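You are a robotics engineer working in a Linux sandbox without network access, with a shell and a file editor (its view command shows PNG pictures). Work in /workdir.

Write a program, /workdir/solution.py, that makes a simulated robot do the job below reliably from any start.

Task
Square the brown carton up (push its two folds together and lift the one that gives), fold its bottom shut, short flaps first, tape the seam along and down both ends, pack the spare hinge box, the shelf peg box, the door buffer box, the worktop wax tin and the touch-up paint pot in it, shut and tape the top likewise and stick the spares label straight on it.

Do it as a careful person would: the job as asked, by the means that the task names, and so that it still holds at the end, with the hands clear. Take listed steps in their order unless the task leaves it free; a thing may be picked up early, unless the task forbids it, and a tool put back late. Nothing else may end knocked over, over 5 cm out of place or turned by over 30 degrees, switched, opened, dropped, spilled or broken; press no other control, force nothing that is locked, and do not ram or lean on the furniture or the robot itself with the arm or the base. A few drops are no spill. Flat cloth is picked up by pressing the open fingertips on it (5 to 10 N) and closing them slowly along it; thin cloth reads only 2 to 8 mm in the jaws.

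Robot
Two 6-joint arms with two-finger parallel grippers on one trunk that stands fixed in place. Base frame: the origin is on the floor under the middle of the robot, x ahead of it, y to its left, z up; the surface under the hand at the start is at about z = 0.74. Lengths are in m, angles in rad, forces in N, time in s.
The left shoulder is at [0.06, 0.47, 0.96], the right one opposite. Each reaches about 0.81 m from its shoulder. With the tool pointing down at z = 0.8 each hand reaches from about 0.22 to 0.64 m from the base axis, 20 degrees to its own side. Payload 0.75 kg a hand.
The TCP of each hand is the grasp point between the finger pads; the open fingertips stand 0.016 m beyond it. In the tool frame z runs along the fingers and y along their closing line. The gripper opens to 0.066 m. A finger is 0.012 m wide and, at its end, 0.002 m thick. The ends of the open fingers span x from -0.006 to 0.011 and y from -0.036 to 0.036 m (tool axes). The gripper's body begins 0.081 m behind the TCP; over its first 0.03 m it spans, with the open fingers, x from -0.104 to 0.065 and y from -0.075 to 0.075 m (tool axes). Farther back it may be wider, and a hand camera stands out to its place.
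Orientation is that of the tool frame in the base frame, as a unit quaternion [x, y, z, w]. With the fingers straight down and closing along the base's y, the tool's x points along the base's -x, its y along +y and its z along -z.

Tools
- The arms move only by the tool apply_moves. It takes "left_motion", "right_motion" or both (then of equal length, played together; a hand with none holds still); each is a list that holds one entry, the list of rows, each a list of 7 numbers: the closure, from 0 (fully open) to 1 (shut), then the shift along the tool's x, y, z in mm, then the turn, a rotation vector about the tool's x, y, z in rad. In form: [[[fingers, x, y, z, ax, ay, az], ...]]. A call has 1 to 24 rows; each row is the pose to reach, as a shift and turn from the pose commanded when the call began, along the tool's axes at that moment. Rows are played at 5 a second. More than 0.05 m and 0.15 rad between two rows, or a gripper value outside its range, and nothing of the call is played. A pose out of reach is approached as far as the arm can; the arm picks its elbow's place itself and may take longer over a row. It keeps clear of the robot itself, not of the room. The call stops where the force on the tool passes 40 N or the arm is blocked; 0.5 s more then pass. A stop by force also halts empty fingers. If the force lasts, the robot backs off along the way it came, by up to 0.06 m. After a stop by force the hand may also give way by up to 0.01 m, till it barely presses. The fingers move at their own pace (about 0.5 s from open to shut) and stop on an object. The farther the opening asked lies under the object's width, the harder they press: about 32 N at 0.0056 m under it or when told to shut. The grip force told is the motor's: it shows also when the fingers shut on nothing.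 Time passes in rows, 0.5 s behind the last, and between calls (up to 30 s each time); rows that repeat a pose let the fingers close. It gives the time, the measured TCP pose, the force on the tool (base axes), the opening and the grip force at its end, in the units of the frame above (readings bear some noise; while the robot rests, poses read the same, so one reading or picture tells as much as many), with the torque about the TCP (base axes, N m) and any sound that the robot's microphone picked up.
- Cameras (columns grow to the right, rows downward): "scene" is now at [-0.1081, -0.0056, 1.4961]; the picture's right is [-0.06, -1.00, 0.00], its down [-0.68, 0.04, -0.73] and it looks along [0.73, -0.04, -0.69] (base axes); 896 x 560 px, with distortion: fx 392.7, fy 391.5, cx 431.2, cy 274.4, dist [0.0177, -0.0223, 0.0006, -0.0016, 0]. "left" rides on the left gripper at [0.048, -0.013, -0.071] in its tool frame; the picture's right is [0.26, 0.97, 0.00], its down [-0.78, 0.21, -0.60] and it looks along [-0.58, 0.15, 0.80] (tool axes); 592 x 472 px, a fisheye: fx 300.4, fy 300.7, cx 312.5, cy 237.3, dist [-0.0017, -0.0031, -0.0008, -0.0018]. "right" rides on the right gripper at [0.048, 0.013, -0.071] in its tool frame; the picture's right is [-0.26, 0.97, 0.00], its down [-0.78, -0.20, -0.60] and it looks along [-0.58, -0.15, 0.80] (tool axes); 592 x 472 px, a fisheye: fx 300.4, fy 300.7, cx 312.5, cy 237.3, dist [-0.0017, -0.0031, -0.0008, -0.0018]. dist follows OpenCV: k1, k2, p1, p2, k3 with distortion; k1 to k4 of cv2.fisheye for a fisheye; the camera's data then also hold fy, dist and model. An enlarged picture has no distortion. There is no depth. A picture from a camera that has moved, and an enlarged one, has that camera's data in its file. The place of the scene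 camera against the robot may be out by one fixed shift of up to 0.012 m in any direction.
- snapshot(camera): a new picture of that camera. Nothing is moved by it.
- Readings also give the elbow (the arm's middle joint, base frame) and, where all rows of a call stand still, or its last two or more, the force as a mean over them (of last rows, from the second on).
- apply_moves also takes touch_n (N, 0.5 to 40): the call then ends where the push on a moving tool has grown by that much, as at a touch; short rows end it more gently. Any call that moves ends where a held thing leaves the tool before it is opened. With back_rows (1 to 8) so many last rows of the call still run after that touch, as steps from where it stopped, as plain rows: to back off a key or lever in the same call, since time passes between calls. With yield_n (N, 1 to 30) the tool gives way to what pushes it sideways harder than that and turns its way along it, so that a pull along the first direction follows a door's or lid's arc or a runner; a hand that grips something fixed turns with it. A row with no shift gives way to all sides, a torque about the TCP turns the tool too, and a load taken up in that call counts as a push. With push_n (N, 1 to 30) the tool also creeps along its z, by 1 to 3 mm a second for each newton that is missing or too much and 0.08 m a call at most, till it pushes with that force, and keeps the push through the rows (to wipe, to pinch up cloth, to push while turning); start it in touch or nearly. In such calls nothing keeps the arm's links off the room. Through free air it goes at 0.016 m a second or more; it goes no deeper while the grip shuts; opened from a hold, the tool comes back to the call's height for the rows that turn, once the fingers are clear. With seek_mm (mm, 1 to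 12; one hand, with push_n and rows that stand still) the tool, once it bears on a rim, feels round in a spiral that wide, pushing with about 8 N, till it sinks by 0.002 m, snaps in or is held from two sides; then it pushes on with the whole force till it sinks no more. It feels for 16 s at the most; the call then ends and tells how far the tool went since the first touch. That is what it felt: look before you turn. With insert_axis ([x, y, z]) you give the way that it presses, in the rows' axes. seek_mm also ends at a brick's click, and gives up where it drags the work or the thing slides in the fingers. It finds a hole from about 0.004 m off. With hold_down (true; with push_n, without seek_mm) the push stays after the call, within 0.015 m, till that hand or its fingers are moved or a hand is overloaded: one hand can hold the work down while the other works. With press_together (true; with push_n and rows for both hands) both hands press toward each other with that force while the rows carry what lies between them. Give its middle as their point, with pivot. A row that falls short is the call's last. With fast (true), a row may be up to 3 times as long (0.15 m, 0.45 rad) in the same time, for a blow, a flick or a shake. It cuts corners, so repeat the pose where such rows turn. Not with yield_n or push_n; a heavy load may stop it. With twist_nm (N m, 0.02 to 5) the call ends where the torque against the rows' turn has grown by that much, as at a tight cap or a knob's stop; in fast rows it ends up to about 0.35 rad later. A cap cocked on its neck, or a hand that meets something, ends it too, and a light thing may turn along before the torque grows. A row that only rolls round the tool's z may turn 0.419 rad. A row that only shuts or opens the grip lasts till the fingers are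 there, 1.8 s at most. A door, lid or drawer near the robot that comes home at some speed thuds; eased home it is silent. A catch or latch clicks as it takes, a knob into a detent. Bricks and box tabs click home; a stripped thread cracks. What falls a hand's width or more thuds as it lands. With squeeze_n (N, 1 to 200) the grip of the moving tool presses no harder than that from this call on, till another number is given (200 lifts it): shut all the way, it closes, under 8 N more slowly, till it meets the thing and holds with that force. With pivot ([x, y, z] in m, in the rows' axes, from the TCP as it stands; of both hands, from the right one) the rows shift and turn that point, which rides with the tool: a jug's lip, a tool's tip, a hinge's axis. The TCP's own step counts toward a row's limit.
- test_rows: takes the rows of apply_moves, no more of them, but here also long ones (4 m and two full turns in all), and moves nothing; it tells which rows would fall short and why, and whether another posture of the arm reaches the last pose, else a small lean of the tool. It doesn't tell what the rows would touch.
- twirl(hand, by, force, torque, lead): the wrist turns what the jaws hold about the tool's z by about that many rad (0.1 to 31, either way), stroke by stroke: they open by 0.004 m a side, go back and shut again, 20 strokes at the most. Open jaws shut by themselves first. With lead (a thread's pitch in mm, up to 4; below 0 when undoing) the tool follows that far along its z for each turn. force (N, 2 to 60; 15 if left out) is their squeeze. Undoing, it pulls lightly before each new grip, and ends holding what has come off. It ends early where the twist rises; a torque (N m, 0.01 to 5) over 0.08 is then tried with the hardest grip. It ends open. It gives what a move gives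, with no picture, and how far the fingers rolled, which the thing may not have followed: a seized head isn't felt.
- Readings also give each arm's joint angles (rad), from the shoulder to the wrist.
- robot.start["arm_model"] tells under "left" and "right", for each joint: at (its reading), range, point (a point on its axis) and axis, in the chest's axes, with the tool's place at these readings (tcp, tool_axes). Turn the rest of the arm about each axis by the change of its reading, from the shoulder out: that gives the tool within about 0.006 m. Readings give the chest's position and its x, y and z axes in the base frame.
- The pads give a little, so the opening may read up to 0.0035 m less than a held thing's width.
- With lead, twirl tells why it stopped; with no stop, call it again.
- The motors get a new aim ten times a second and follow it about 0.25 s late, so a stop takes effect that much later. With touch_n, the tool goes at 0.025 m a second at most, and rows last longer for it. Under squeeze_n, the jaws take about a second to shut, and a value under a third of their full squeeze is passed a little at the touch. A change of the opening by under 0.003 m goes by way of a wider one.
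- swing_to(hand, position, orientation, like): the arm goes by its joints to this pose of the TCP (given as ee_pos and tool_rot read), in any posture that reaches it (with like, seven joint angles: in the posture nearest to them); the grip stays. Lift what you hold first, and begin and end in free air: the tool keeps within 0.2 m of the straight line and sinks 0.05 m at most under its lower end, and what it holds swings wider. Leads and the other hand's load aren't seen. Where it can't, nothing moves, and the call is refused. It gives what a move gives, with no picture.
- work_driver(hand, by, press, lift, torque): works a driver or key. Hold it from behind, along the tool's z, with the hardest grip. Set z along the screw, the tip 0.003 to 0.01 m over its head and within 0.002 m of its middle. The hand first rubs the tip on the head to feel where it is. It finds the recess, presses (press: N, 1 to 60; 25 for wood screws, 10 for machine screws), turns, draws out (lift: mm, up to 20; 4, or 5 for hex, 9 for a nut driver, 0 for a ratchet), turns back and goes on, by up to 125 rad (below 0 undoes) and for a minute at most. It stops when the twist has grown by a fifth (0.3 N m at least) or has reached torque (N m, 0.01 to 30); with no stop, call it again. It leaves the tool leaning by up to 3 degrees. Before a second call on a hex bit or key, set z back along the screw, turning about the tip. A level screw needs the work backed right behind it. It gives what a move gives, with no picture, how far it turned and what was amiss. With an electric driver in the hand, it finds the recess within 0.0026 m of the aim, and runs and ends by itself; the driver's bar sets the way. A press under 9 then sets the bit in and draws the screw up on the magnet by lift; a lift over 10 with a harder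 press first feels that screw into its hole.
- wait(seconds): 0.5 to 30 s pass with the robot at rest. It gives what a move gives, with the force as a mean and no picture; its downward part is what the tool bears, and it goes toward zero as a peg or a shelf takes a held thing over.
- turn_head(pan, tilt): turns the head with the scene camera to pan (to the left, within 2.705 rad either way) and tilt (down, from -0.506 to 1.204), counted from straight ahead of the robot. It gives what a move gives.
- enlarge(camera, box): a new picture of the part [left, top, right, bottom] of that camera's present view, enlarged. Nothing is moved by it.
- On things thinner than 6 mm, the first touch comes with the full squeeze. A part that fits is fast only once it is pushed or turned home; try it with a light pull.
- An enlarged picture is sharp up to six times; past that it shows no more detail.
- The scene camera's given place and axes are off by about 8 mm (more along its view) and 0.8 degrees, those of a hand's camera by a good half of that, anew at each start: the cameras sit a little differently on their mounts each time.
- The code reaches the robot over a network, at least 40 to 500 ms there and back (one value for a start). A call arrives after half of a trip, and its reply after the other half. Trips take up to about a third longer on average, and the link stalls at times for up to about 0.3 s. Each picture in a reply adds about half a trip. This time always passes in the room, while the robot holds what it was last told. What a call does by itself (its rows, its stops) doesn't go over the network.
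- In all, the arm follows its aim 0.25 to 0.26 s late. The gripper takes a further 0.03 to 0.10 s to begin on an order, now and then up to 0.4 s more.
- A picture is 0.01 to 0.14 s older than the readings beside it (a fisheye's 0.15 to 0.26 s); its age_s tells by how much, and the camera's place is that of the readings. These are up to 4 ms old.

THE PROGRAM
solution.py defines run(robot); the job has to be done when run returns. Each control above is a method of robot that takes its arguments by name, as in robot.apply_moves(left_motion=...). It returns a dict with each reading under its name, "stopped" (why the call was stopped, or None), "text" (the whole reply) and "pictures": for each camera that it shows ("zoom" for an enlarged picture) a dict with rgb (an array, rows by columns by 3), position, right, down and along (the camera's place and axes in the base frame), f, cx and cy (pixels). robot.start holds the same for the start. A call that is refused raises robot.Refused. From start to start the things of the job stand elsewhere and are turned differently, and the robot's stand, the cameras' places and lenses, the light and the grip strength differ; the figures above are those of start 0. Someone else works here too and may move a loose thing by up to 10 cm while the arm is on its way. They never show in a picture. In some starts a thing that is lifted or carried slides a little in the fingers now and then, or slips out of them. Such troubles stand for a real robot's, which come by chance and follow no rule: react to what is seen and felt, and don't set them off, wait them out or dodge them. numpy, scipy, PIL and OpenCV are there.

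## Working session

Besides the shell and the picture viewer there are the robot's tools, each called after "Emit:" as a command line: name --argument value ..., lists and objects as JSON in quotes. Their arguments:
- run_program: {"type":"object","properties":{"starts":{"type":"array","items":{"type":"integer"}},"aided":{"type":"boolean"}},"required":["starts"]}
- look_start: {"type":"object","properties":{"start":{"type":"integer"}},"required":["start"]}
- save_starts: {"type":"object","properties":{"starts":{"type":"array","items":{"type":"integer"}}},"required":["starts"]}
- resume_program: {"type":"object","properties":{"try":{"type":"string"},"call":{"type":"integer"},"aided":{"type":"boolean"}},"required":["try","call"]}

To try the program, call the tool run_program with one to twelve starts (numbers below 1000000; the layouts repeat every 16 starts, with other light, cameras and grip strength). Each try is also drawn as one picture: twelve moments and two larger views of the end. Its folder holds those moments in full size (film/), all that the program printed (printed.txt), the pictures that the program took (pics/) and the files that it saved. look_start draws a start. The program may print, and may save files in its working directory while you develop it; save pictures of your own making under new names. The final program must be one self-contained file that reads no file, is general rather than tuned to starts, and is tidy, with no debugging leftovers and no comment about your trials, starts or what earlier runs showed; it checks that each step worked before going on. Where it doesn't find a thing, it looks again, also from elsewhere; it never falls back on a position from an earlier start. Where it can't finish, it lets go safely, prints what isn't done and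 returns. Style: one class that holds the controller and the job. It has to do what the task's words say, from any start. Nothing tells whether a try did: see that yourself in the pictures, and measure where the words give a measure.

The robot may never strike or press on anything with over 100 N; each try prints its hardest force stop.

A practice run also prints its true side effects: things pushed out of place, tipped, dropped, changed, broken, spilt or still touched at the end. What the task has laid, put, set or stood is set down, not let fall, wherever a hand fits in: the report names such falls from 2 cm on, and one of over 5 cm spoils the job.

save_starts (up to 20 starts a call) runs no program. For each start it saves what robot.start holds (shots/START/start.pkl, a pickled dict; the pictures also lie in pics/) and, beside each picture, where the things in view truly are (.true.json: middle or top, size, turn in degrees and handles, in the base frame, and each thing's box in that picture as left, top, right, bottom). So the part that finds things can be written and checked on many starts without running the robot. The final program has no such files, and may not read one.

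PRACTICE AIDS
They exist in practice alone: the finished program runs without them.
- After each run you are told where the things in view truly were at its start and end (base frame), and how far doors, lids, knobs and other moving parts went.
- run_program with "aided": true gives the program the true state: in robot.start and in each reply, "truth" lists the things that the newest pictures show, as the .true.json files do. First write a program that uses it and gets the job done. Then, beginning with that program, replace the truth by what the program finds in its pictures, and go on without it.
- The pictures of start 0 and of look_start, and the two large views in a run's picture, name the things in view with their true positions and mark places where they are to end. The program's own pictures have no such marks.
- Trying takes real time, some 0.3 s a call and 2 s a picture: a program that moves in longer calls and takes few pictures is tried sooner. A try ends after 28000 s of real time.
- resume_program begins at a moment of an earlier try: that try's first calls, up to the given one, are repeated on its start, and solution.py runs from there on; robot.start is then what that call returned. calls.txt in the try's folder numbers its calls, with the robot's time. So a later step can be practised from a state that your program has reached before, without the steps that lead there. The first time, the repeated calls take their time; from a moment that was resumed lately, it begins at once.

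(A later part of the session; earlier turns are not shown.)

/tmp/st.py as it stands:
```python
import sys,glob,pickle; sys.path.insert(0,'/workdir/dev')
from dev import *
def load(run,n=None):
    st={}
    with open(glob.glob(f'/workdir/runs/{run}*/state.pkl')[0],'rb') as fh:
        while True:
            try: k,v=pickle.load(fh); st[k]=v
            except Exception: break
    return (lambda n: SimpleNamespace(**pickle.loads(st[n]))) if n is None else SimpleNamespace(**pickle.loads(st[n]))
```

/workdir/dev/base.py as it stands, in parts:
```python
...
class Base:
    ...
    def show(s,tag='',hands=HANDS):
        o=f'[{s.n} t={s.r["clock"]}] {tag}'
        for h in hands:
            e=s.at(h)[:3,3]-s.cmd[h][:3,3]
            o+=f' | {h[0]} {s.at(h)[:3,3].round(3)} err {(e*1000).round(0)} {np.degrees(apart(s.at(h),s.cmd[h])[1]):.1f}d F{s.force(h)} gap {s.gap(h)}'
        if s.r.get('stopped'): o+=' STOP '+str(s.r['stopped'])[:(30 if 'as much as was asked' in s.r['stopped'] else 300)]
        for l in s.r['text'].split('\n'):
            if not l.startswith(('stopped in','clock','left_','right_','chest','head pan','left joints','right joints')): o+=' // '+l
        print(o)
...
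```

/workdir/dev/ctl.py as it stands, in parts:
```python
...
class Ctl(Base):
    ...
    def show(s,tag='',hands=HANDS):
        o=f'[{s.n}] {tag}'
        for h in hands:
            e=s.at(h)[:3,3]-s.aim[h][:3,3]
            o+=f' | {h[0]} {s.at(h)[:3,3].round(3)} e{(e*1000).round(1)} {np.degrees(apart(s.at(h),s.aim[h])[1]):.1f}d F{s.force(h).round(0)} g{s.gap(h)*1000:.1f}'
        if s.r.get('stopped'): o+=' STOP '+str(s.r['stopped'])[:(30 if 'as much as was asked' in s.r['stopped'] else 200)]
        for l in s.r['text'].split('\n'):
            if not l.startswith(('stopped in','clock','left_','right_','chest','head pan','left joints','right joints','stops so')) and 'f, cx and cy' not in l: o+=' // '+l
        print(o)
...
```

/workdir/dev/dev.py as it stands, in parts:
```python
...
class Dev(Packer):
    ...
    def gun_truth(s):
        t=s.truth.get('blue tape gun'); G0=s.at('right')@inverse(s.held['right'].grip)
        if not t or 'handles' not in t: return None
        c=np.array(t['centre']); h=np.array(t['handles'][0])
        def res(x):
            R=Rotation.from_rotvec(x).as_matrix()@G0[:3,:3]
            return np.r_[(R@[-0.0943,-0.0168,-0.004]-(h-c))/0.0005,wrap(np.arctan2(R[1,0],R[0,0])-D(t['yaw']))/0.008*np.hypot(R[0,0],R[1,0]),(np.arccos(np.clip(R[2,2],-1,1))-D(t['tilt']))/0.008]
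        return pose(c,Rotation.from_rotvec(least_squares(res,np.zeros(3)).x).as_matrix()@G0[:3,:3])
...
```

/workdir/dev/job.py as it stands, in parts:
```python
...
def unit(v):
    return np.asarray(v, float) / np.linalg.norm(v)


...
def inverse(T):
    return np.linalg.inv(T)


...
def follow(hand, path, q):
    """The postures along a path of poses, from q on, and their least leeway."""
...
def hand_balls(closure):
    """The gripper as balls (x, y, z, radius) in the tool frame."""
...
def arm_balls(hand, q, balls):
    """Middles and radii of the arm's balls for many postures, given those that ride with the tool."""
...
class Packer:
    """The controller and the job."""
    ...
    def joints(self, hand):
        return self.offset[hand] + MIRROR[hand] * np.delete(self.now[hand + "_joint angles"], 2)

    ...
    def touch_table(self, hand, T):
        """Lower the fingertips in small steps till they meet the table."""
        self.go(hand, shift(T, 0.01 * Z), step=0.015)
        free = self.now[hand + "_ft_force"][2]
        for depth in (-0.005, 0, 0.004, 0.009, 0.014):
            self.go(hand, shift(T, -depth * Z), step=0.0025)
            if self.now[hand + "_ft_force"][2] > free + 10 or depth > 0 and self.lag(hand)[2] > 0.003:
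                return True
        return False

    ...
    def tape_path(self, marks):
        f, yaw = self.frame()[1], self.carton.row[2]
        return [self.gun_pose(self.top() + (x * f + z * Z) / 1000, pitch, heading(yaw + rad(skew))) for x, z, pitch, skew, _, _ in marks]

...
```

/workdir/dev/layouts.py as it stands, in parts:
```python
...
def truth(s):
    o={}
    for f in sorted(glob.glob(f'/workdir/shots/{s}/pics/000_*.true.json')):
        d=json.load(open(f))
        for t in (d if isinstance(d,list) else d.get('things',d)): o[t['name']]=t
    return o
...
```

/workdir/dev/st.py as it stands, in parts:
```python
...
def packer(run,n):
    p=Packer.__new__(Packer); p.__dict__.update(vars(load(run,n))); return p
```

```bash
cd /workdir; cat > /tmp/c.py <<'E'
import sys; sys.path.insert(0,'/workdir/dev')
from st import *
B=hand_balls(0.67)
for run,n in ((32,933),(34,818),(41,787),(36,836)):
        p=packer(f'140_start{run}',n); p.now=p._now
        for skew in (0,8,12,16):
            o=f'{run} {skew}:'
            for m in [(x,z,pt,skew,a,b) for x,z,pt,_,a,b in TAPE_OFF[2:]]+[(-140,-25,30,skew,0,0),(-140,0,36,skew,0,0),(-125,20,30,skew,0,0)]:
                room,tr=follow('right',[p.aim['right']]+p.tape_path([m]),p.q['right']); P,R=arm_balls('right',tr[-1:],B)
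                d=(np.linalg.norm(P-SHOULDER['right'],axis=-1)-R)
                o+=f" {m[:3]}{(d.min()*1000):.0f}".replace(', ',',')
            print(o)
E
OMP_NUM_THREADS=1 python3 /tmp/c.py; for r in 33 35 37 43; do echo "-- $r"; grep -E '^  T' runs/140_start$r/log.txt | tail -11 | cut -c1-110; grep -E '\] C ' runs/140_start$r/log.txt | tail -8 | head -2; done
```

```text
32 0: (-128,4,35)82 (-143,2,29)46 (-143,-25,24)35 (-116,-25,24)52 (-116,-38,24)55 (-117,8,24)50 (-150,8,30)49 (-185,65,54)196 (-140,-25,30)43 (-140,0,36)76 (-125,20,30)70
32 8: (-128,4,35)108 (-143,2,29)81 (-143,-25,24)49 (-116,-25,24)73 (-116,-38,24)70 (-117,8,24)85 (-150,8,30)82 (-185,65,54)206 (-140,-25,30)77 (-140,0,36)103 (-125,20,30)100
32 12: (-128,4,35)124 (-143,2,29)95 (-143,-25,24)62 (-116,-25,24)83 (-116,-38,24)81 (-117,8,24)94 (-150,8,30)100 (-185,65,54)209 (-140,-25,30)86 (-140,0,36)119 (-125,20,30)117
32 16: (-128,4,35)141 (-143,2,29)106 (-143,-25,24)78 (-116,-25,24)97 (-116,-38,24)96 (-117,8,24)107 (-150,8,30)110 (-185,65,54)213 (-140,-25,30)98 (-140,0,36)135 (-125,20,30)132
34 0: (-128,4,35)84 (-143,2,29)50 (-143,-25,24)39 (-116,-25,24)55 (-116,-38,24)58 (-117,8,24)53 (-150,8,30)53 (-185,65,54)199 (-140,-25,30)47 (-140,0,36)79 (-125,20,30)73
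34 8: (-128,4,35)112 (-143,2,29)86 (-143,-25,24)53 (-116,-25,24)75 (-116,-38,24)73 (-117,8,24)87 (-150,8,30)87 (-185,65,54)209 (-140,-25,30)80 (-140,0,36)107 (-125,20,30)104
34 12: (-128,4,35)129 (-143,2,29)98 (-143,-25,24)67 (-116,-25,24)87 (-116,-38,24)85 (-117,8,24)98 (-150,8,30)103 (-185,65,54)213 (-140,-25,30)90 (-140,0,36)124 (-125,20,30)122
34 16: (-128,4,35)146 (-143,2,29)110 (-143,-25,24)83 (-116,-25,24)101 (-116,-38,24)100 (-117,8,24)111 (-150,8,30)114 (-185,65,54)217 (-140,-25,30)102 (-140,0,36)141 (-125,20,30)136
41 0: (-128,4,35)95 (-143,2,29)65 (-143,-25,24)43 (-116,-25,24)68 (-116,-38,24)65 (-117,8,24)68 (-150,8,30)67 (-185,65,54)204 (-140,-25,30)62 (-140,0,36)90 (-125,20,30)85
41 8: (-128,4,35)126 (-143,2,29)98 (-143,-25,24)65 (-116,-25,24)85 (-116,-38,24)83 (-117,8,24)96 (-150,8,30)102 (-185,65,54)212 (-140,-25,30)89 (-140,0,36)121 (-125,20,30)118
41 12: (-128,4,35)142 (-143,2,29)109 (-143,-25,24)81 (-116,-25,24)99 (-116,-38,24)97 (-117,8,24)109 (-150,8,30)113 (-185,65,54)216 (-140,-25,30)101 (-140,0,36)138 (-125,20,30)135
41 16: (-128,4,35)155 (-143,2,29)122 (-143,-25,24)99 (-116,-25,24)115 (-116,-38,24)113 (-117,8,24)124 (-150,8,30)125 (-185,65,54)221 (-140,-25,30)115 (-140,0,36)149 (-125,20,30)146
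36 0: (-128,4,35)105 (-143,2,29)75 (-143,-25,24)52 (-116,-25,24)75 (-116,-38,24)73 (-117,8,24)78 (-150,8,30)77 (-185,65,54)210 (-140,-25,30)73 (-140,0,36)100 (-125,20,30)95
36 8: (-128,4,35)136 (-143,2,29)107 (-143,-25,24)76 (-116,-25,24)95 (-116,-38,24)93 (-117,8,24)106 (-150,8,30)111 (-185,65,54)218 (-140,-25,30)99 (-140,0,36)131 (-125,20,30)129
36 12: (-128,4,35)153 (-143,2,29)119 (-143,-25,24)92 (-116,-25,24)110 (-116,-38,24)108 (-117,8,24)119 (-150,8,30)122 (-185,65,54)223 (-140,-25,30)111 (-140,0,36)148 (-125,20,30)144
36 16: (-128,4,35)165 (-143,2,29)132 (-143,-25,24)110 (-116,-25,24)126 (-116,-38,24)124 (-117,8,24)134 (-150,8,30)135 (-185,65,54)228 (-140,-25,30)126 (-140,0,36)159 (-125,20,30)156
-- 33
  T1080 aside est[35,0,4]p62w-0,-0 true[44,-4,7]p59w6,0 g22.0 F2,4 d2 L4,26  rrr
  T1082 -40,3 est[-39,0,3]p54w-0,-0 true[-28,-4,8]p50w5,0 g22.1 F3,4 d2 L4,26  rr
  T1084 -110,3 est[-109,0,2]p45w-0,-0 true[-99,-5,7]p42w5,1 g22.1 F2,2 d2 L4,25  rr
  T1086 -128,4 est[-135,0,-5]p36w-0,-0 true[-138,-6,-11]p38w4,1 g21.7 F-1,-5 d2 L4,28  r
  T1088 -143,2 est[-143,0,0]p29w0,-0 true[-143,-6,-4]p30w5,1 g22.2 F2,-3 d2 L4,25  
  T1092 -143,-25 est[-143,2,-15]p26w-0,-1 true[-143,-3,-19]p27w4,0 g22.2 F1,-3 d2 L4,25 ! 
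  T1094 -116,-25 est[-120,1,-22]p27w-0,-1 true[-132,-7,-41]p33w3,0 g23.1 F-12,0 d2 L4,26  r
  T1096 -116,-38 est[-119,4,-33]p27w1,-1 true[-132,-3,-51]p32w3,-1 g23.4 F-13,1 d2 L5,26  r
  T1098 -117,8 est[-118,-3,12]p27w-0,0 true[-132,-11,-8]p33w3,0 g23.3 F-3,-6 d2 L5,25  r
  T1100 -150,8 est[-150,-4,16]p33w-0,0 true[-166,-12,-2]p39w3,0 g23.1 F-0,-6 d2 L5,25  
  T1102 -185,65 est[-180,-2,74]p56w-0,-0 true[-200,-14,64]p63w5,0 g23.0 F-1,-6 d2 L4,25  snap
[1046] C 0.409 -0.145 47 92 f0.30 e0,-0,0 w88.5 t90 |90/96 90/90 90/93 90/90
[1115] C 0.407 -0.142 46 91 f0.33 e2,0,-0 wNone t90 |90/- 90/- 90/- 90/-
-- 35
  T1028 aside est[33,2,3]p62w0,-0 true[45,3,8]p59w6,0 g22.1 F3,3 d2 L4,25  rrr
  T1030 -40,3 est[-42,3,2]p54w0,-0 true[-34,2,7]p52w5,0 g22.1 F3,3 d2 L4,26  rr
  T1032 -110,3 est[-113,2,1]p45w0,-0 true[-104,1,8]p43w5,0 g22.1 F1,1 d2 L4,26  rr
  T1034 -128,4 est[-136,2,-6]p37w-0,-0 true[-138,-1,-7]p37w4,0 g21.9 F2,-4 d2 L5,25  
  T1036 -143,2 est[-143,2,2]p29w0,-1 true[-144,0,0]p30w5,0 g21.9 F1,-4 d2 L5,26  
  T1039 -143,-25 est[-143,4,-18]p25w1,-1 true[-143,0,-18]p25w5,0 g21.9 F1,-4 d2 L5,26 ! 
  T1041 -116,-25 est[-118,5,-20]p25w1,-1 true[-132,1,-39]p32w4,-1 g23.4 F-9,-1 d2 L5,25  r
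  T1043 -116,-38 est[-118,6,-33]p25w1,-0 true[-132,2,-53]p32w4,-1 g23.4 F-11,2 d2 L5,25  r
  T1045 -117,8 est[-117,-1,15]p25w0,1 true[-130,-6,-4]p32w3,0 g23.4 F-3,-5 d2 L5,25  r
  T1047 -150,8 est[-149,-1,15]p31w0,0 true[-166,-8,-3]p38w3,0 g23.4 F1,-5 d2 L5,25  
  T1049 -185,65 est[-184,-2,72]p56w0,-0 true[-205,-10,63]p62w5,0 g23.3 F-1,-6 d2 L5,26  snap
[995] C 0.412 -0.143 48 92 f0.26 e-5,-2,1 w88.3 t90 |90/90 90/90 90/90 90/90
[1061] C 0.411 -0.141 46 92 f0.30 e-4,-1,0 wNone t90 |90/- 90/- 90/- 90/-
-- 37
  T998 aside est[32,2,7]p62w-0,-0 true[40,1,7]p60w5,0 g21.9 F3,4 d1 L5,24  rrrr
  T1000 -40,3 est[-42,2,5]p54w-0,-0 true[-33,0,8]p52w4,0 g21.9 F2,4 d1 L6,24  rr
  T1002 -110,3 est[-113,2,3]p45w-0,-0 true[-106,0,7]p43w3,0 g21.9 F0,3 d1 L6,25  rr
  T1004 -128,4 est[-138,4,-6]p37w-0,-1 true[-137,2,-6]p37w4,0 g21.8 F1,-3 d1 L6,24  
  T1006 -143,2 est[-146,2,2]p29w-0,-1 true[-144,1,3]p29w4,0 g21.8 F-0,-4 d1 L6,25  
  T1010 -143,-25 est[-146,3,-17]p26w0,-0 true[-145,2,-16]p26w4,0 g21.8 F0,-2 d1 L7,25 ! 
  T1012 -116,-25 est[-122,4,-20]p26w0,0 true[-134,-1,-35]p32w3,1 g22.7 F-8,-2 d1 L7,25  r
  T1014 -116,-38 est[-121,7,-32]p26w0,-1 true[-134,0,-47]p32w3,1 g23.1 F-8,-0 d1 L8,24  r
  T1016 -117,8 est[-117,-3,19]p25w-0,1 true[-128,-10,4]p31w3,2 g23.1 F0,-5 d1 L8,25  rr
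  T1018 -150,8 est[-152,-2,17]p32w-0,1 true[-167,-10,3]p38w3,2 g23.1 F1,-5 d1 L7,25  
  T1020 -185,65 est[-184,0,75]p56w-0,-0 true[-201,-9,68]p61w6,1 g22.9 F-0,-6 d1 L7,24  snap
[965] C 0.412 -0.149 47 91 f0.29 e-6,0,0 w88.9 t90 |90/92 90/90 90/92 90/90
[1032] C 0.410 -0.146 46 91 f0.34 e-5,0,0 wNone t90 |90/- 90/- 90/- 90/-
-- 43
  T1060 aside est[37,3,8]p61w0,-0 true[44,-3,8]p60w6,0 g21.5 F2,5 d2 L4,24  rrr
  T1062 -40,3 est[-39,4,7]p54w-0,-0 true[-31,-3,8]p52w4,0 g21.6 F2,3 d2 L4,25  rrr
  T1064 -110,3 est[-108,2,5]p45w0,-0 true[-100,-3,8]p43w4,0 g21.6 F2,1 d2 L5,25  rr
  T1066 -128,4 est[-135,4,-4]p37w0,-1 true[-134,-2,-8]p37w4,0 g21.6 F0,-4 d2 L6,25  
  T1068 -143,2 est[-142,1,2]p29w0,-0 true[-141,-4,0]p29w3,0 g21.6 F1,-3 d2 L6,24  
  T1070 -143,-25 est[-142,3,-22]p24w0,-1 true[-140,-3,-21]p24w3,0 g21.6 F2,5 d2 L6,24  
  T1072 -116,-25 est[-120,8,-27]p25w1,-1 true[-134,0,-46]p31w3,-1 g23.0 F-14,-2 d2 L6,24  r
  T1074 -116,-38 est[-119,10,-39]p24w1,-1 true[-135,1,-60]p31w2,-1 g23.1 F-16,3 d3 L6,25  snapr
  T1076 -117,8 est[-119,2,5]p24w1,0 true[-135,-8,-15]p31w2,0 g23.1 F-3,-7 d3 L6,25  snaprr
  T1078 -150,8 est[-149,1,9]p30w0,0 true[-168,-9,-11]p37w2,0 g23.1 F1,-6 d3 L6,23  
  T1080 -185,65 est[-185,-2,64]p54w-0,-0 true[-209,-17,53]p61w3,1 g23.0 F-1,-6 d3 L6,25  snap
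[1027] C 0.417 -0.153 48 91 f0.29 e3,-1,-0 w88.8 t90 |90/91 90/90 90/91 90/90
[1095] C 0.415 -0.149 47 91 f0.34 e3,-1,0 wNone t90 |90/- 90/- 90/- 90/-
```

```bash
cd /workdir; cat > dev/rq.py <<'E'
import sys; sys.path.insert(0,'/workdir/dev')
from st import *
# rq.py run a b [hand]: joints and remarks per call
L=load(sys.argv[1].replace('s','_start')); h=sys.argv[4] if len(sys.argv)>4 else 'right'; last=None
for n in range(int(sys.argv[2]),int(sys.argv[3])+1):
    p=Packer.__new__(Packer); p.__dict__.update(vars(L(n))); p.now=p._now
    if p.now['clock']==last: continue
    last=p.now['clock']
    t=[l for l in p.now['text'].split('\n') if not l.startswith(('clock','left_','right_','chest','head pan','stops so','left joints','right joints'))and 'f, cx' not in l]
    print(n,(p.at(h)[:3,3]*1000).round().astype(int),'e',(p.lag(h)*1000).round().astype(int),p.joints(h).round(1),f'g{p.gap(h)*1000:.0f}',np.round(p.now[h+'_ft_force']).astype(int),' '.join(t)[-110:])
E
export OMP_NUM_THREADS=1; python3 dev/rq.py 140s32 946 962; python3 dev/rq.py 140s45 810 826; python3 dev/rq.py 140s39 622 634; python3 dev/rq.py 140s47 609 618
```

```text
946 [ 166 -367  984] e [ 7  7 40] [-0.8 -0.7  2.8  0.9  1.8 -0.5] g22 [ 1  0 -3] ched as far as the arm can: row 1 (row 1: the arm would meet the robot's body; short by 0.006 m and 0.017 rad)
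947 [ 166 -366 1016] e [0 1 2] [-0.8 -0.8  2.8  0.9  1.9 -0.4] g22 [ 0  0 -5] 
948 [ 213 -858  933] e [-20  -1  26] [-1.3 -0.   2.1  0.4  0.5 -0.5] g22 [ 0  0 -2] heard: snap
949 [ 238 -857  909] e [4 0 2] [-1.2  0.   2.2  0.1  0.3 -0.3] g22 [ 1  0 -3] 
950 [ 291 -840  891] e [-60 -51  24] [-1.   0.1  2.3  0.   0.  -0.4] g22 [ 1  1 -3]  as the arm can: row 5 (row 5: the arm can't take that pose from this posture; short by 0.007 m and 0.035 rad)
951 [ 293 -839  889] e [-58 -49  22] [-1.   0.1  2.3  0.   0.  -0.4] g22 [ 1 -1 -3]  as the arm can: row 1 (row 1: the arm can't take that pose from this posture; short by 0.016 m and 0.052 rad)
952 [ 295 -840  892] e [ 2 -1  3] [-1.   0.1  2.3  0.1  0.  -0.4] g27 [ 0  0 -2] 
953 [ 280 -819  959] e [ 0 -3  8] [-1.  -0.1  2.3  0.   0.2 -0.3] g27 [ 1 -4  0] 
954 [ 280 -819  960] e [ 0 -2  9] [-1.  -0.1  2.3  0.   0.2 -0.3] g27 [ 1 -2  0] 
955 [ 280 -818  959] e [ 1 -2  9] [-1.  -0.1  2.3  0.   0.2 -0.3] g27 [ 0 -2  0] 
956 [ 280 -817  959] e [ 0 -1  8] [-1.  -0.1  2.3  0.   0.2 -0.3] g27 [ 0 -2  0] 
957 [ 280 -817  959] e [ 0 -1  8] [-1.  -0.1  2.3  0.   0.2 -0.3] g27 [ 0 -1  0] 
958 [ 259 -660 1104] e [-1  0  4] [-0.8 -0.3  1.7 -0.   1.7 -0.8] g27 [ 0  0 -1] 
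962 [ 259 -659 1105] e [-1  1  5] [-0.8 -0.3  1.7 -0.   1.7 -0.8] g27 [ 0  1 -2] 
810 [ 186 -387  996] e [2 1 3] [-0.8 -0.6  2.8  0.9  1.8 -0.7] g22 [-1  1 -6] 
811 [ 455 -518  985] e [-19  62  70] [-0.2 -0.2  2.1  0.1  0.6 -0.5] g0 [ 0  0 -1]  thud stopped in row 23 (right hand): the held thing left the tool; the commanded pose is now the measured one
812 [ 455 -517  985] e [0 0 0] [-0.2 -0.2  2.1  0.1  0.6 -0.5] g0 [ 0 -1 -1] 
813 [ 457 -517  994] e [2 0 8] [-0.2 -0.2  2.1  0.1  0.6 -0.5] g26 [ 0  0 -2] 
814 [ 436 -515 1070] e [ 1  3 13] [-0.2 -0.3  2.   0.1  0.8 -0.4] g26 [ 0  1 -2] 
815 [ 436 -515 1070] e [ 1  2 14] [-0.2 -0.3  2.   0.1  0.8 -0.4] g26 [ 0  0 -1] 
816 [ 436 -515 1072] e [ 1  2 15] [-0.2 -0.3  2.   0.1  0.8 -0.4] g26 [ 0  1 -1] 
817 [ 436 -515 1072] e [ 1  2 15] [-0.2 -0.3  2.   0.1  0.8 -0.4] g26 [ 0  0 -1] 
818 [ 436 -515 1072] e [ 1  2 15] [-0.2 -0.3  2.   0.1  0.8 -0.4] g26 [ 0  0 -1] 
819 [ 436 -515 1072] e [ 1  2 16] [-0.2 -0.3  2.   0.1  0.8 -0.4] g26 [1 0 0] 
820 [ 261 -660 1108] e [1 0 8] [-0.8 -0.3  1.7  0.   1.7 -0.8] g26 [ 0  1 -1] 
821 [ 259 -660 1101] e [-1  0  1] [-0.8 -0.3  1.7  0.   1.7 -0.8] g26 [0 0 0] 
622 [ 296 -285 1119] e [ 73  82 -70] [ 0.2 -0.4  2.   0.8  1.4  0.6] g22 [2 1 3] heard: rip, rip, rip
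623 [ 207 -383 1071] e [ -16  -16 -117] [-0.6 -0.7  2.5  1.   1.9 -0.2] g22 [ 1  0 -4] heard: rip, rip
624 [ 210 -379 1042] e [ -13  -12 -146] [-0.7 -0.6  2.6  1.   1.8 -0.4] g24 [-2 -3 -7] heard: rip
625 [ 221 -371 1170] e [ -2  -4 -18] [-0.3 -0.6  2.   0.9  1.9  0.5] g24 [-2  0 -6] heard: snap
626 [ 224 -367 1187] e [ 1  0 -1] [-0.2 -0.6  1.9  0.8  1.9  0.6] g24 [ 0 -1 -6] 
628 [ 224 -367 1187] e [ 1  0 -1] [-0.2 -0.6  1.9  0.8  1.9  0.6] g23 [-2  0 -5] 
629 [ 332 -619 1010] e [ 13 134  71] [-0.5 -0.4  2.1  0.   1.   0.6] g0 [ 1  1 -1]  thud stopped in row 14 (right hand): the held thing left the tool; the commanded pose is now the measured one
630 [ 332 -616 1011] e [0 2 1] [-0.5 -0.4  2.1  0.   1.   0.6] g0 [ 0  0 -1] 
631 [ 335 -615 1018] e [3 1 7] [-0.5 -0.4  2.1  0.   1.1  0.6] g26 [ 0  0 -2] 
632 [ 326 -609 1097] e [ 3  0 11] [-0.5 -0.4  1.9  0.   1.3  0.7] g26 [ 0  0 -1] 
633 [ 326 -609 1097] e [ 3  0 11] [-0.5 -0.4  1.9  0.   1.3  0.7] g26 [ 0  0 -1] 
634 [ 326 -609 1098] e [ 3  0 12] [-0.5 -0.4  1.9  0.   1.3  0.7] g26 [ 0 -1 -1] 
609 [ 261 -659 1100] e [1 1 0] [-0.8 -0.3  1.7 -0.   1.7 -0.8] g50 [ 0 -1  0] 
611 [ 261 -659 1099] e [ 1  1 -1] [-0.8 -0.3  1.7 -0.   1.7 -0.8] g50 [1 0 1] 
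612 [ 261 -659 1099] e [ 1  1 -1] [-0.8 -0.3  1.7 -0.   1.7 -0.8] g50 [ 1 -1  0] 
613 [ 261 -659 1099] e [ 1  1 -1] [-0.8 -0.3  1.7 -0.   1.7 -0.8] g50 [ 2 -1  0] 
614 [ 261 -659 1099] e [ 1  1 -1] [-0.8 -0.3  1.7 -0.   1.7 -0.8] g50 [1 0 0] 
615 [ 260 -659 1100] e [0 1 0] [-0.8 -0.3  1.7 -0.   1.7 -0.8] g50 [0 0 0] : thud stopped in row 16 (left hand): the held thing left the tool; the commanded pose is now the measured one
616 [ 259 -658 1102] e [-1  2  2] [-0.8 -0.3  1.7 -0.   1.7 -0.8] g50 [1 0 0] 
617 [ 259 -659 1102] e [0 0 0] [-0.8 -0.3  1.7 -0.   1.7 -0.8] g50 [ 0  0 -1] 
618 [ 259 -659 1102] e [0 0 0] [-0.8 -0.3  1.7 -0.   1.7 -0.8] g50 [ 0  0 -1] 
```

```bash
cd /workdir; cat > /tmp/d.py <<'E'
import sys; sys.path.insert(0,'/workdir/dev')
from st import *
tot={}
for f in sorted(glob.glob('/workdir/runs/1[34]*/state.pkl')):
    run=f.split('/')[-2]
    if int(run[:3])<136: continue
    t0={}; lifts=0; prev=None; o=[]; dist={}
    with open(f,'rb') as fh:
        while True:
            try: k,v=pickle.load(fh)
            except Exception: break
            s=pickle.loads(v); now=s.get('_now')
            if now is None: break
            if prev and prev['clock']==now['clock']: continue
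            for h in HANDS:
                H=s['held'].get(h)
                if H is None: t0.pop(h,None); continue
                if h not in t0: t0[h]=(prev['clock'],np.array(prev[h+'_ee_pos'])); lifts+=1; tot[H.name]=tot.get(H.name,0)+1
                if 'left the tool' in (now['stopped'] or '') and f'({h}' in now['stopped']:
                    P=np.array(now[h+'_ee_pos']); o.append(f"{k} lift#{lifts} {h[0]} {H.name[:9]} t{now['clock']-t0[h][0]:.1f} at {P.round(2)} rise {P[2]-t0[h][1][2]:.2f} far {np.linalg.norm((P-t0[h][1])[:2]):.2f} g{prev[h+'_finger_gap']*1000:.1f}>{now[h+'_finger_gap']*1000:.1f} F{prev[h+'_finger_force']:.0f} {'thud' in now['text']}")
            prev=now
    if o: print(run,lifts,*o,sep='\n   ' if len(o)>1 else ' ')
    else: print(run[:3]+'s'+run[9:],lifts,end='; ')
print(tot)
E
OMP_NUM_THREADS=1 python3 /tmp/d.py
```

```text
136_start10 4 354 lift#3 r tape gun t2.5 at [ 0.41 -0.58  0.92] rise 0.16 far 0.01 g21.6>0.1 F33 False
136s11 2; 136_start12 15 699 lift#14 l touch-up  t8.9 at [0.3  0.05 0.81] rise 0.03 far 0.28 g30.1>0.2 F0 False
136s14 13; 136s15 5; 136s5 1; 136s6 16; 136s7 4; 136s8 15; 136s9 2; 137s18 14; 137s20 0; 137s21 14; 137s23 17; 137s24 4; 137_start25 15 202 lift#2 l touch-up  t3.6 at [0.62 0.13 0.96] rise 0.17 far 0.16 g40.4>0.0 F22 False
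137_start26
   17
   423 lift#4 l spare hin t2.3 at [0.33 0.19 0.82] rise 0.05 far 0.01 g16.6>0.0 F0 False
   480 lift#7 l shelf peg t2.3 at [0.36 0.3  0.81] rise 0.05 far 0.00 g0.0>0.0 F9 False
   602 lift#14 l touch-up  t2.2 at [0.48 0.29 0.83] rise 0.04 far 0.00 g40.1>0.1 F21 False
137_start27 15 165 lift#2 l shelf peg t4.0 at [0.48 0.18 0.89] rise 0.13 far 0.16 g38.9>0.2 F34 False
137_start28
   7
   231 lift#3 r spare hin t4.2 at [ 0.57 -0.01  1.03] rise 0.25 far 0.04 g51.7>0.1 F24 False
   567 lift#7 l spare hin t2.5 at [0.58 0.34 0.82] rise 0.05 far 0.00 g50.6>0.0 F0 False
137_start29 14 159 lift#1 l touch-up  t12.5 at [0.57 0.28 0.82] rise 0.04 far 0.22 g40.0>0.0 F33 False
137s30 13; 137_start31
   7
   206 lift#4 r touch-up  t6.5 at [0.27 0.04 0.81] rise 0.03 far 0.31 g21.9>0.3 F0 False
   490 lift#7 r tape gun t66.0 at [ 0.45 -0.6   1.  ] rise 0.24 far 0.09 g23.2>0.3 F30 True
139s17 15; 139s18 14; 139_start19 14 603 lift#10 l worktop w t7.7 at [0.37 0.03 0.8 ] rise 0.03 far 0.41 g40.3>0.0 F0 False
139s20 4; 139s23 7; 139_start24
   19
   549 lift#7 r spare hin t5.4 at [0.39 0.04 0.97] rise 0.21 far 0.02 g49.3>0.1 F32 False
   641 lift#12 r door buff t2.5 at [0.37 0.04 0.8 ] rise 0.04 far 0.00 g34.4>0.0 F33 False
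139_start28
   15
   232 lift#3 r spare hin t3.8 at [0.53 0.02 1.02] rise 0.25 far 0.08 g49.4>0.0 F24 False
   535 lift#10 r tape gun t2.2 at [ 0.31 -0.69  0.88] rise 0.12 far 0.01 g21.8>0.0 F24 False
   547 lift#11 r tape gun t5.0 at [ 0.45 -0.58  1.07] rise 0.30 far 0.18 g21.9>0.0 F24 True
139s30 15; 140s32 16; 140s34 18; 140s36 17; 140_start39 6 629 lift#6 r tape gun t77.7 at [ 0.33 -0.62  1.01] rise 0.25 far 0.05 g23.3>0.2 F22 True
140s41 17; 140_start44 17 522 lift#6 r tape gun t5.1 at [ 0.38 -0.64  0.99] rise 0.24 far 0.10 g21.6>0.3 F33 False
140_start45 14 811 lift#14 r tape gun t63.9 at [ 0.46 -0.52  0.99] rise 0.22 far 0.10 g21.9>0.3 F33 True
140_start47 11 615 lift#11 l door buff t5.3 at [0.61 0.21 1.1 ] rise 0.33 far 0.08 g34.1>0.0 F33 True
{'spare hinge box': 73, 'touch-up paint pot': 80, 'tape gun': 72, 'worktop wax tin': 71, 'shelf peg box': 72, 'door buffer box': 65}
```

```bash
cd /workdir; cat > /tmp/d.py <<'E'
import sys; sys.path.insert(0,'/workdir/dev')
from st import *
for run in ('137_start31','140_start39','140_start44','140_start45','140_start47','140_start34','139_start28'):
    o=run; last=None; had=False
    with open(f'/workdir/runs/{run}/state.pkl','rb') as fh:
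        while True:
            try: k,v=pickle.load(fh)
            except Exception: break
            p=Dev.__new__(Dev); p.__dict__.update(pickle.loads(v)); p.now=p._now; h=p.held.get('right')
            if h is None or h.name!='tape gun' or 'grip' not in vars(h):
                if had: print(o); o='   '; had=False
                last=p.truth; seen=None; continue
            had=True
            if p.truth==last: continue
            last=p.truth; G=p.gun_truth()
            if G is None: continue
            g=inverse(G)@p.at('right'); r=(round((g[0,3]-GUN_GRIP[0])*1000),round(g[2,3]*1000),round(np.degrees(np.arctan2(-g[2,2],g[0,2]))))
            if seen is None or np.abs(np.subtract(r,seen)).max()>1: o+=f' {k}:{r[0]},{r[1]},{r[2]}'; seen=r
E
OMP_NUM_THREADS=1 python3 /tmp/d.py; grep -E '^  (T|follow)' runs/140_start39/log.txt | cut -c1-190 | head -8;  grep -E '^  (T|follow)' runs/140_start44/log.txt | cut -c1-190 | head -8
```

```text
137_start31 412:-3,-6,27 414:-2,-8,27
    474:0,-9,29 476:3,-10,29
140_start39 519:8,-8,29 530:7,-9,31 532:6,-10,29 538:7,-8,30 544:6,-8,33
    603:9,-7,29 615:7,-6,28
140_start44 454:10,-7,48 456:11,-5,48 461:13,-5,48 464:10,-6,40 466:7,-7,39 469:8,-7,41 478:8,-11,42
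   
    541:-5,-5,23 545:-4,-3,23
    568:8,-8,33 571:7,-6,33 576:10,-5,33 579:9,-6,30 581:6,-8,29 587:7,-8,31 593:8,-11,33
140_start45 396:-1,-10,27 398:-1,-7,28 406:-2,-9,28 420:0,-9,31
    785:-5,-9,27 788:-7,-8,28 792:-6,-10,27
140_start47 417:1,0,24 419:4,-3,23 425:1,0,24 428:4,-1,24 432:2,0,24 454:0,-1,24 462:-2,-3,24 474:0,-3,25
140_start34 404:-5,-5,27 408:-9,-13,-18 412:-12,-11,-19
    439:3,-5,27 441:3,-7,27 447:1,-6,27 449:3,-6,27 451:1,-6,27 463:2,-5,29
    800:-2,-6,27 802:-2,-8,27 807:-1,-6,27 810:-3,-7,27
    872:4,-4,26 874:4,-6,26 880:5,-4,26 885:2,-5,26
    944:1,-6,27 957:-1,-7,28
    1015:2,-4,27 1017:1,-7,27 1028:0,-5,27
139_start28
   
    565:12,-2,47 567:13,0,47 574:15,1,47 576:12,0,44 582:12,0,42 584:10,-2,42 596:7,-2,48 600:5,-4,46 602:3,-5,45 604:3,-7,44 612:3,-6,46 616:5,-6,46
    667:14,-3,48 670:14,0,47 677:17,0,48 679:12,0,44 681:14,0,44 685:12,-1,43 689:10,-1,43 699:9,-2,49 703:8,-4,47 705:6,-5,47 709:4,-6,47 711:4,-6,49 719:6,-6,49
    771:-6,-11,29 773:-9,-10,33 780:-6,-8,33 782:-9,-9,29 790:-11,-10,28 796:-10,-10,31 802:-11,-10,34 804:-12,-12,34 806:-14,-13,33 810:-16,-15,33 814:-16,-14,35 822:-14,-14,35
    892:-3,-9,28 894:-3,-7,28 899:-1,-5,28 903:-6,-6,26 907:-6,-7,22 909:-9,-6,20 915:-10,-9,20
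  T527 162,25 est[161,-3,18]p59w-10,0 true[154,7,19]p60w-3,-4 g21.8 F2,-3 d0 L0,22  
  follow 528 est[161,-3,18]p59w-10,0 true[154,7,19]p60w-3,-4 g21.8 -> est[162,4,18]p59w-9,-1 true[154,7,19]p60w-3,-4 g21.8
  T530 123,-31 est[119,2,-41]p67w-10,-1 true[138,-4,-31]p61w-3,-2 g23.3 F9,-5 d0 L0,21  r
  T532 114,22 est[113,-1,16]p57w0,-0 true[106,-2,15]p59w7,-2 g21.8 F4,-2 d0 L0,21  r
  follow 533 est[113,-1,16]p57w0,-0 true[106,-2,15]p59w7,-2 g21.8 -> est[113,-1,16]p57w0,-0 true[106,-2,15]p59w7,-2 g21.8
  T535 35,4 est[36,-1,3]p62w0,0 true[49,-1,11]p58w6,-2 g22.7 F3,5 d-1 L1,20  rr
  T538 aside est[34,-3,2]p62w0,0 true[47,-2,11]p58w6,-2 g22.7 F2,3 d-0 L2,25  rr
  T544 -185,65 est[-186,-2,63]p55w0,-0 true[-217,-16,53]p63w4,0 g23.0 F-1,-6 d-0 L4,24  rrrrrsnap
  T461 162,25 est[164,-2,22]p58w-10,0 true[156,-2,26]p59w-5,1 g21.7 F-1,-4 d0 L0,24  
  follow 462 est[164,-2,22]p58w-10,0 true[156,-2,26]p59w-5,1 g21.7 -> est[164,-2,22]p58w-10,0 true[156,-2,26]p59w-5,1 g21.7
  T464 123,-31 est[125,1,-31]p66w-10,-0 true[138,30,-23]p60w-4,-9 g23.0 F6,-7 d0 L0,24  r
  T466 114,22 est[117,-4,18]p56w-0,0 true[107,27,17]p58w7,-7 g21.9 F3,-2 d0 L1,23  
  follow 467 est[117,-4,18]p56w-0,0 true[107,27,17]p58w7,-7 g21.9 -> est[117,23,19]p56w4,-5 true[107,27,17]p58w7,-7 g21.9
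  T469 35,4 est[42,0,9]p61w-0,0 true[39,0,10]p60w3,0 g21.8 F6,5 d0 L0,23  snaprr
  T472 aside est[36,1,9]p61w0,0 true[35,-9,10]p60w3,1 g21.8 F2,4 d-0 L3,26  snaprr
  T478 -185,65 est[-184,-2,63]p54w-0,-0 true[-213,-12,52]p62w4,1 g23.0 F-1,-5 d-0 L4,27  rrrrrrsnap
```

```bash
cd /workdir; python3 - <<'E'
import cv2,numpy as np
out=[]
for r in ('140_start39','140_start45','137_start31'):
    i=cv2.imread(f'runs/{r}/film.png'); print(i.shape)
    h=i.shape[0]; out.append(i[int(h*0.6):])
cv2.imwrite('tmp/m.png',cv2.resize(np.vstack(out),None,fx=0.85,fy=0.85,interpolation=cv2.INTER_AREA))
E
tail -8 runs/137_start31/printed.txt | cut -c1-200
```

```text
(1000, 1280, 3)
(1000, 1280, 3)
(1000, 1280, 3)
[207] Drawing back, because something has slipped out of the jaws. clear_away:1188 shift_good:1157 set_down:1132
[439] Drawing back, because the tape does not lie along the whole seam. shut_and_tape:2005 tape_seam:1795
[491] Drawing back, because something has slipped out of the jaws. shut_and_tape:2005 tape_seam:1792 return_gun:1758 set_down:1129 travel:831
[520] Drawing back, because the tape gun is not to be seen. survey:981 find_gun:1076 search:1030
[543] Drawing back, because the tape gun is not to be seen. survey:981 find_gun:1076 search:1030
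[547] Stopped because the tape gun is not to be seen. survey:981 find_gun:1076 search:1030
1218s real
```

View /workdir/tmp/m.png

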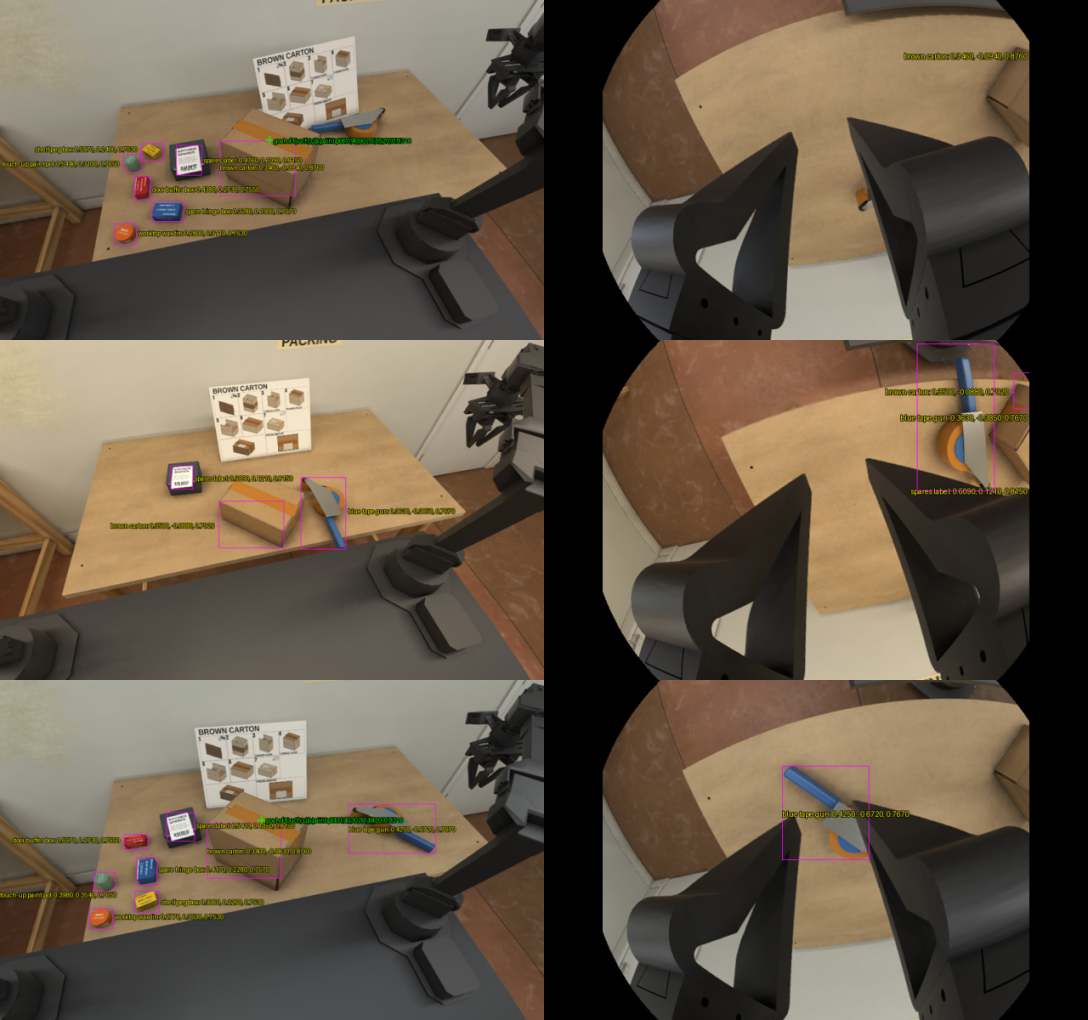

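```bash
cd /workdir; sed -n 1,150p src/20_vision.py
```

```text
# ---- pictures ----

def view_of(picture):
    eye = pose(picture["position"], np.transpose([picture["right"], picture["down"], picture["along"]]))
    return SimpleNamespace(eye=eye, f=picture["f"], centre=np.array([picture["cx"], picture["cy"]]),
                           size=np.array(picture["rgb"].shape[1::-1]))


def project(view, points):
    local = (points - view.eye[:3, 3]) @ view.eye[:3, :3]
    return local[..., :2] / local[..., 2:] * view.f + view.centre


def sight(view, pixels, z):
    """Where the rays through pixels meet the level plane at z."""
    plane = (np.asarray(pixels, float) - view.centre) / view.f
    rays = np.concatenate([plane, np.ones_like(plane[..., :1])], axis=-1) @ view.eye[:3, :3].T
    return view.eye[:3, 3] + rays * (z - view.eye[2, 3]) / rays[..., 2:]


def pixels_per_metre(view, point):
    return view.f / ((point - view.eye[:3, 3]) @ view.eye[:3, 2])


def sample(image, pixels):
    """The values of an image at pixels; zero outside it."""
    cols, rows = np.moveaxis(np.round(pixels).astype(int), -1, 0)
    inside = (cols >= 0) & (rows >= 0) & (cols < image.shape[1]) & (rows < image.shape[0])
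    values = image[rows * inside, cols * inside]
    return values * (inside if image.ndim == 2 else inside[..., None])


def tones(rgb):
    """Logarithms of red over green, of blue over green and of green."""
    light = np.log(cv2.GaussianBlur(rgb.astype(np.float32), (0, 0), 1.0) + 6)
    return np.dstack([light[..., 0] - light[..., 1], light[..., 2] - light[..., 1], light[..., 1]])


def coloured(view, colour):
    """The pixels of a colour, told by their tone against that of the table."""
    return COLOURS[colour](*np.moveaxis(view.tones, -1, 0))


def blobs(mask, join, least):
    """The pixels of each patch of a mask with more than least of them, largest first; join bridges print."""
    mask = cv2.morphologyEx(mask.astype(np.uint8), cv2.MORPH_OPEN, np.ones((2, 2), np.uint8), anchor=(1, 1))
    size = int(join) + 1
    _, labels = cv2.connectedComponents(cv2.dilate(mask, np.ones((size, size), np.uint8)))
    counts = np.bincount(labels[mask > 0], minlength=1)
    return [np.argwhere((labels == k) & (mask > 0))[:, ::-1] - 0.5 for k in np.argsort(-counts) if counts[k] > least]


def with_print(view, pixels, scale):
    """The pixels of a coloured thing with its white stripes and its shaded rim."""
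    apart = np.ones(view.size[::-1], np.uint8)
    apart[tuple(pixels.astype(int).T[::-1])] = 0
    apart = cv2.distanceTransform(apart, cv2.DIST_L2, 3) / scale
    rim = (apart < 0.001) & (np.hypot(view.tones[..., 0], view.tones[..., 1]) > 0.25)
    return np.argwhere(rim | (apart < 0.005) & coloured(view, "white"))[:, ::-1]


def with_band(view, pixels, middle):
    """The pixels of a coloured lid with the dark print on the paper band under it."""
    down = np.diff(project(view, np.array([middle, middle - 0.045 * Z])), axis=0)
    hull = cv2.convexHull(np.vstack([pixels, pixels + down]).astype(np.int32))
    under = cv2.fillConvexPoly(np.zeros(view.size[::-1], np.uint8), hull, 1) > 0
    stroke = np.ones((int(0.004 * pixels_per_metre(view, middle)) | 1,) * 2)
    ink = cv2.morphologyEx(view.tones[..., 2], cv2.MORPH_BLACKHAT, stroke) > 0.2
    return np.vstack([pixels, np.argwhere(ink & under)[:, ::-1]])


def extent(pixels):
    """How far a set of pixels reaches in each direction of the compass."""
    return (pixels @ COMPASS).max(axis=-2)


def block(size):
    return np.array(list(product((-0.5, 0.5), repeat=3))) * size


def drum(diameter, height, count=36):
    rim = np.array([heading(a) for a in np.linspace(0, 2 * np.pi, count, endpoint=False)]) * diameter / 2
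    return np.vstack([rim - height / 2 * Z, rim + height / 2 * Z])


def fit_outline(sights, starts, doubt):
    """The pose, within doubt of one of the starts, at which convex parts have the outlines seen, and the misfit.

    A sight is a view, the pose of whatever carries the thing, and the pixels and the corners of one part.
    """
    sights = [(view, T, extent(pixels) + 0.5, corners) for view, T, pixels, corners in sights]

    def misses(x, start):
        S = start @ nudge(x * doubt)
        return np.concatenate([(extent(project(view, put(T @ S, corners))) - wanted) * 1000
                               / pixels_per_metre(view, (T @ S)[:3, 3]) for view, T, wanted, corners in sights] + [x])

    fits = [(least_squares(misses, np.zeros(6), loss="cauchy", args=(start,), max_nfev=40), start) for start in starts]
    best, start = min(fits, key=lambda pair: pair[0].cost)
    return start @ nudge(best.x * doubt), np.percentile(np.abs(best.fun[:-6]), 70) / 1000


def outline(view, points, margin=0.0):
    """The mask of a convex solid, grown by a margin in metres."""
    hull = cv2.convexHull(project(view, points).astype(np.int32))
    mask = cv2.fillConvexPoly(np.zeros(view.size[::-1], np.uint8), hull, 1)
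    return cv2.polylines(mask, [hull], True, 1, int(2 * margin * pixels_per_metre(view, points[0])) + 1) > 0


def still_there(view, colour, points):
    """Whether a colour fills what shows of the outline of a solid, and keeps within it."""
    mask = cv2.morphologyEx(coloured(view, colour).astype(np.uint8), cv2.MORPH_OPEN, np.ones((3, 3))) > 0
    inside, around = outline(view, points), outline(view, points, 0.02) & ~outline(view, points, 0.004)
    missing = 0.4 * (inside & ~view.hidden).sum() - (inside & mask).sum()
    return max(missing, (around & mask).sum()) < 0.04 * inside.sum()


def edge_field(view, blur):
    """Nearness to an edge, faint or strong, as harmonics of the edge's direction."""
    if not view.fields:
        light = np.log(cv2.GaussianBlur(view.rgb.astype(np.float32), (0, 0), 1.1) + 10)
        slope = cv2.Sobel(light, -1, 1, 0) + 1j * cv2.Sobel(light, -1, 0, 1)
        twice = (slope ** 2).sum(axis=-1).astype(np.complex64)
        power = np.abs(twice) + 1e-9
        twice /= power
        weight = power / (cv2.dilate(power, np.ones((5, 5))) + 12 * np.median(power)) * ~view.hidden
        view.fields[0] = np.dstack([twice.real, twice.imag, (twice ** 2).real, (twice ** 2).imag]) * weight[..., None]
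    if blur not in view.fields:
        view.fields[blur] = cv2.GaussianBlur(view.fields[0], (0, 0), blur)
    return view.fields[blur]


def edge_support(view, lines, blur=1.0):
    """For short lines in the room (..., 2, 3), how well each lies on an edge of the picture: about 0 to 1."""
    ends = project(view, lines)
    across = (ends[..., 1, :] - ends[..., 0, :]) @ [1j, -1]
    twice = (across / (np.abs(across) + 1e-9)) ** 2
    field = sample(edge_field(view, blur), ends.mean(axis=-2))
    return (field[..., 0] * twice.real + field[..., 1] * twice.imag
            + field[..., 2] * (twice ** 2).real + field[..., 3] * (twice ** 2).imag) * 0.6


def fit_edges(view, model, start, spread, tries=1500):
    """The parameters, within spread of start, that lay the lines of model best on the picture's edges.

    model turns rows of parameters into lines; many guesses are bred against ever sharper edges.
    """
    rng, start, spread = np.random.default_rng(1), np.asarray(start, float), np.asarray(spread, float)
```

```bash
cd /workdir; cat > /tmp/d.py <<'E'
import sys; sys.path.insert(0,'/workdir/dev')
from st import *
L=load('140_start44'); last=None
for n in range(90,868):
    t=L(n).truth.get('spares label')
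    if t and (t['centre'],t['yaw'])!=last: last=(t['centre'],t['yaw']); print(n,last)
p=packer('140_start44',815); p.now=p._now; T=p.at('right'); print(T.round(2),p.goods['touch-up paint pot'].T[:3,3])
eye=p.scene.eye[:3,3]; ray=unit(p.goods['touch-up paint pot'].T[:3,3]-eye)
P,R=arm_balls('right',p.q['right'][None],hand_balls(0.1)); print((np.linalg.norm(np.cross(P[0]-eye,ray),axis=-1)-R).round(3))
E
OMP_NUM_THREADS=1 python3 /tmp/d.py; grep -E '^==' runs/140_start44/log.txt | grep -v survey | awk '{printf "%s %s; ",$2,$(NF-1)}'
```

```text
90 ([0.48, 0.08, 0.815], -90.0)
777 ([0.474, 0.066, 0.815], -68.0)
clear_away [163]; clear_away [164]; clear_away [196]; clear_away [210]; clear_away [265]; clear_table [266]; lay_ready [288]; push_folds [316]; stand_up [330]; square [347]; slide [362]; square [362]; shut_short_flaps [416]; slide [431]; shut_long_flaps [445]; see_gun [456]; take_gun [456]; slide [500]; square [500]; shut_short_flaps [500]; slide [500]; shut_long_flaps [515]; see_gun [571]; take_gun [571]; tape_seam [606]; slide [633]; turn_over [647]; spread_long_flaps [660]; pack [695]; pack [728]; pack [761]; pack [797]; Traceback (most recent call last):
  File "/tmp/d.py", line 5, in <module>
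    t=L(n).truth.get('spares label')
      ~^^^
  File "/workdir/dev/st.py", line 9, in <lambda>
    return (lambda n: SimpleNamespace(**pickle.loads(st[n]))) if n is None else SimpleNamespace(**pickle.loads(st[n]))
                                                     ~~^^^
KeyError: 867
```

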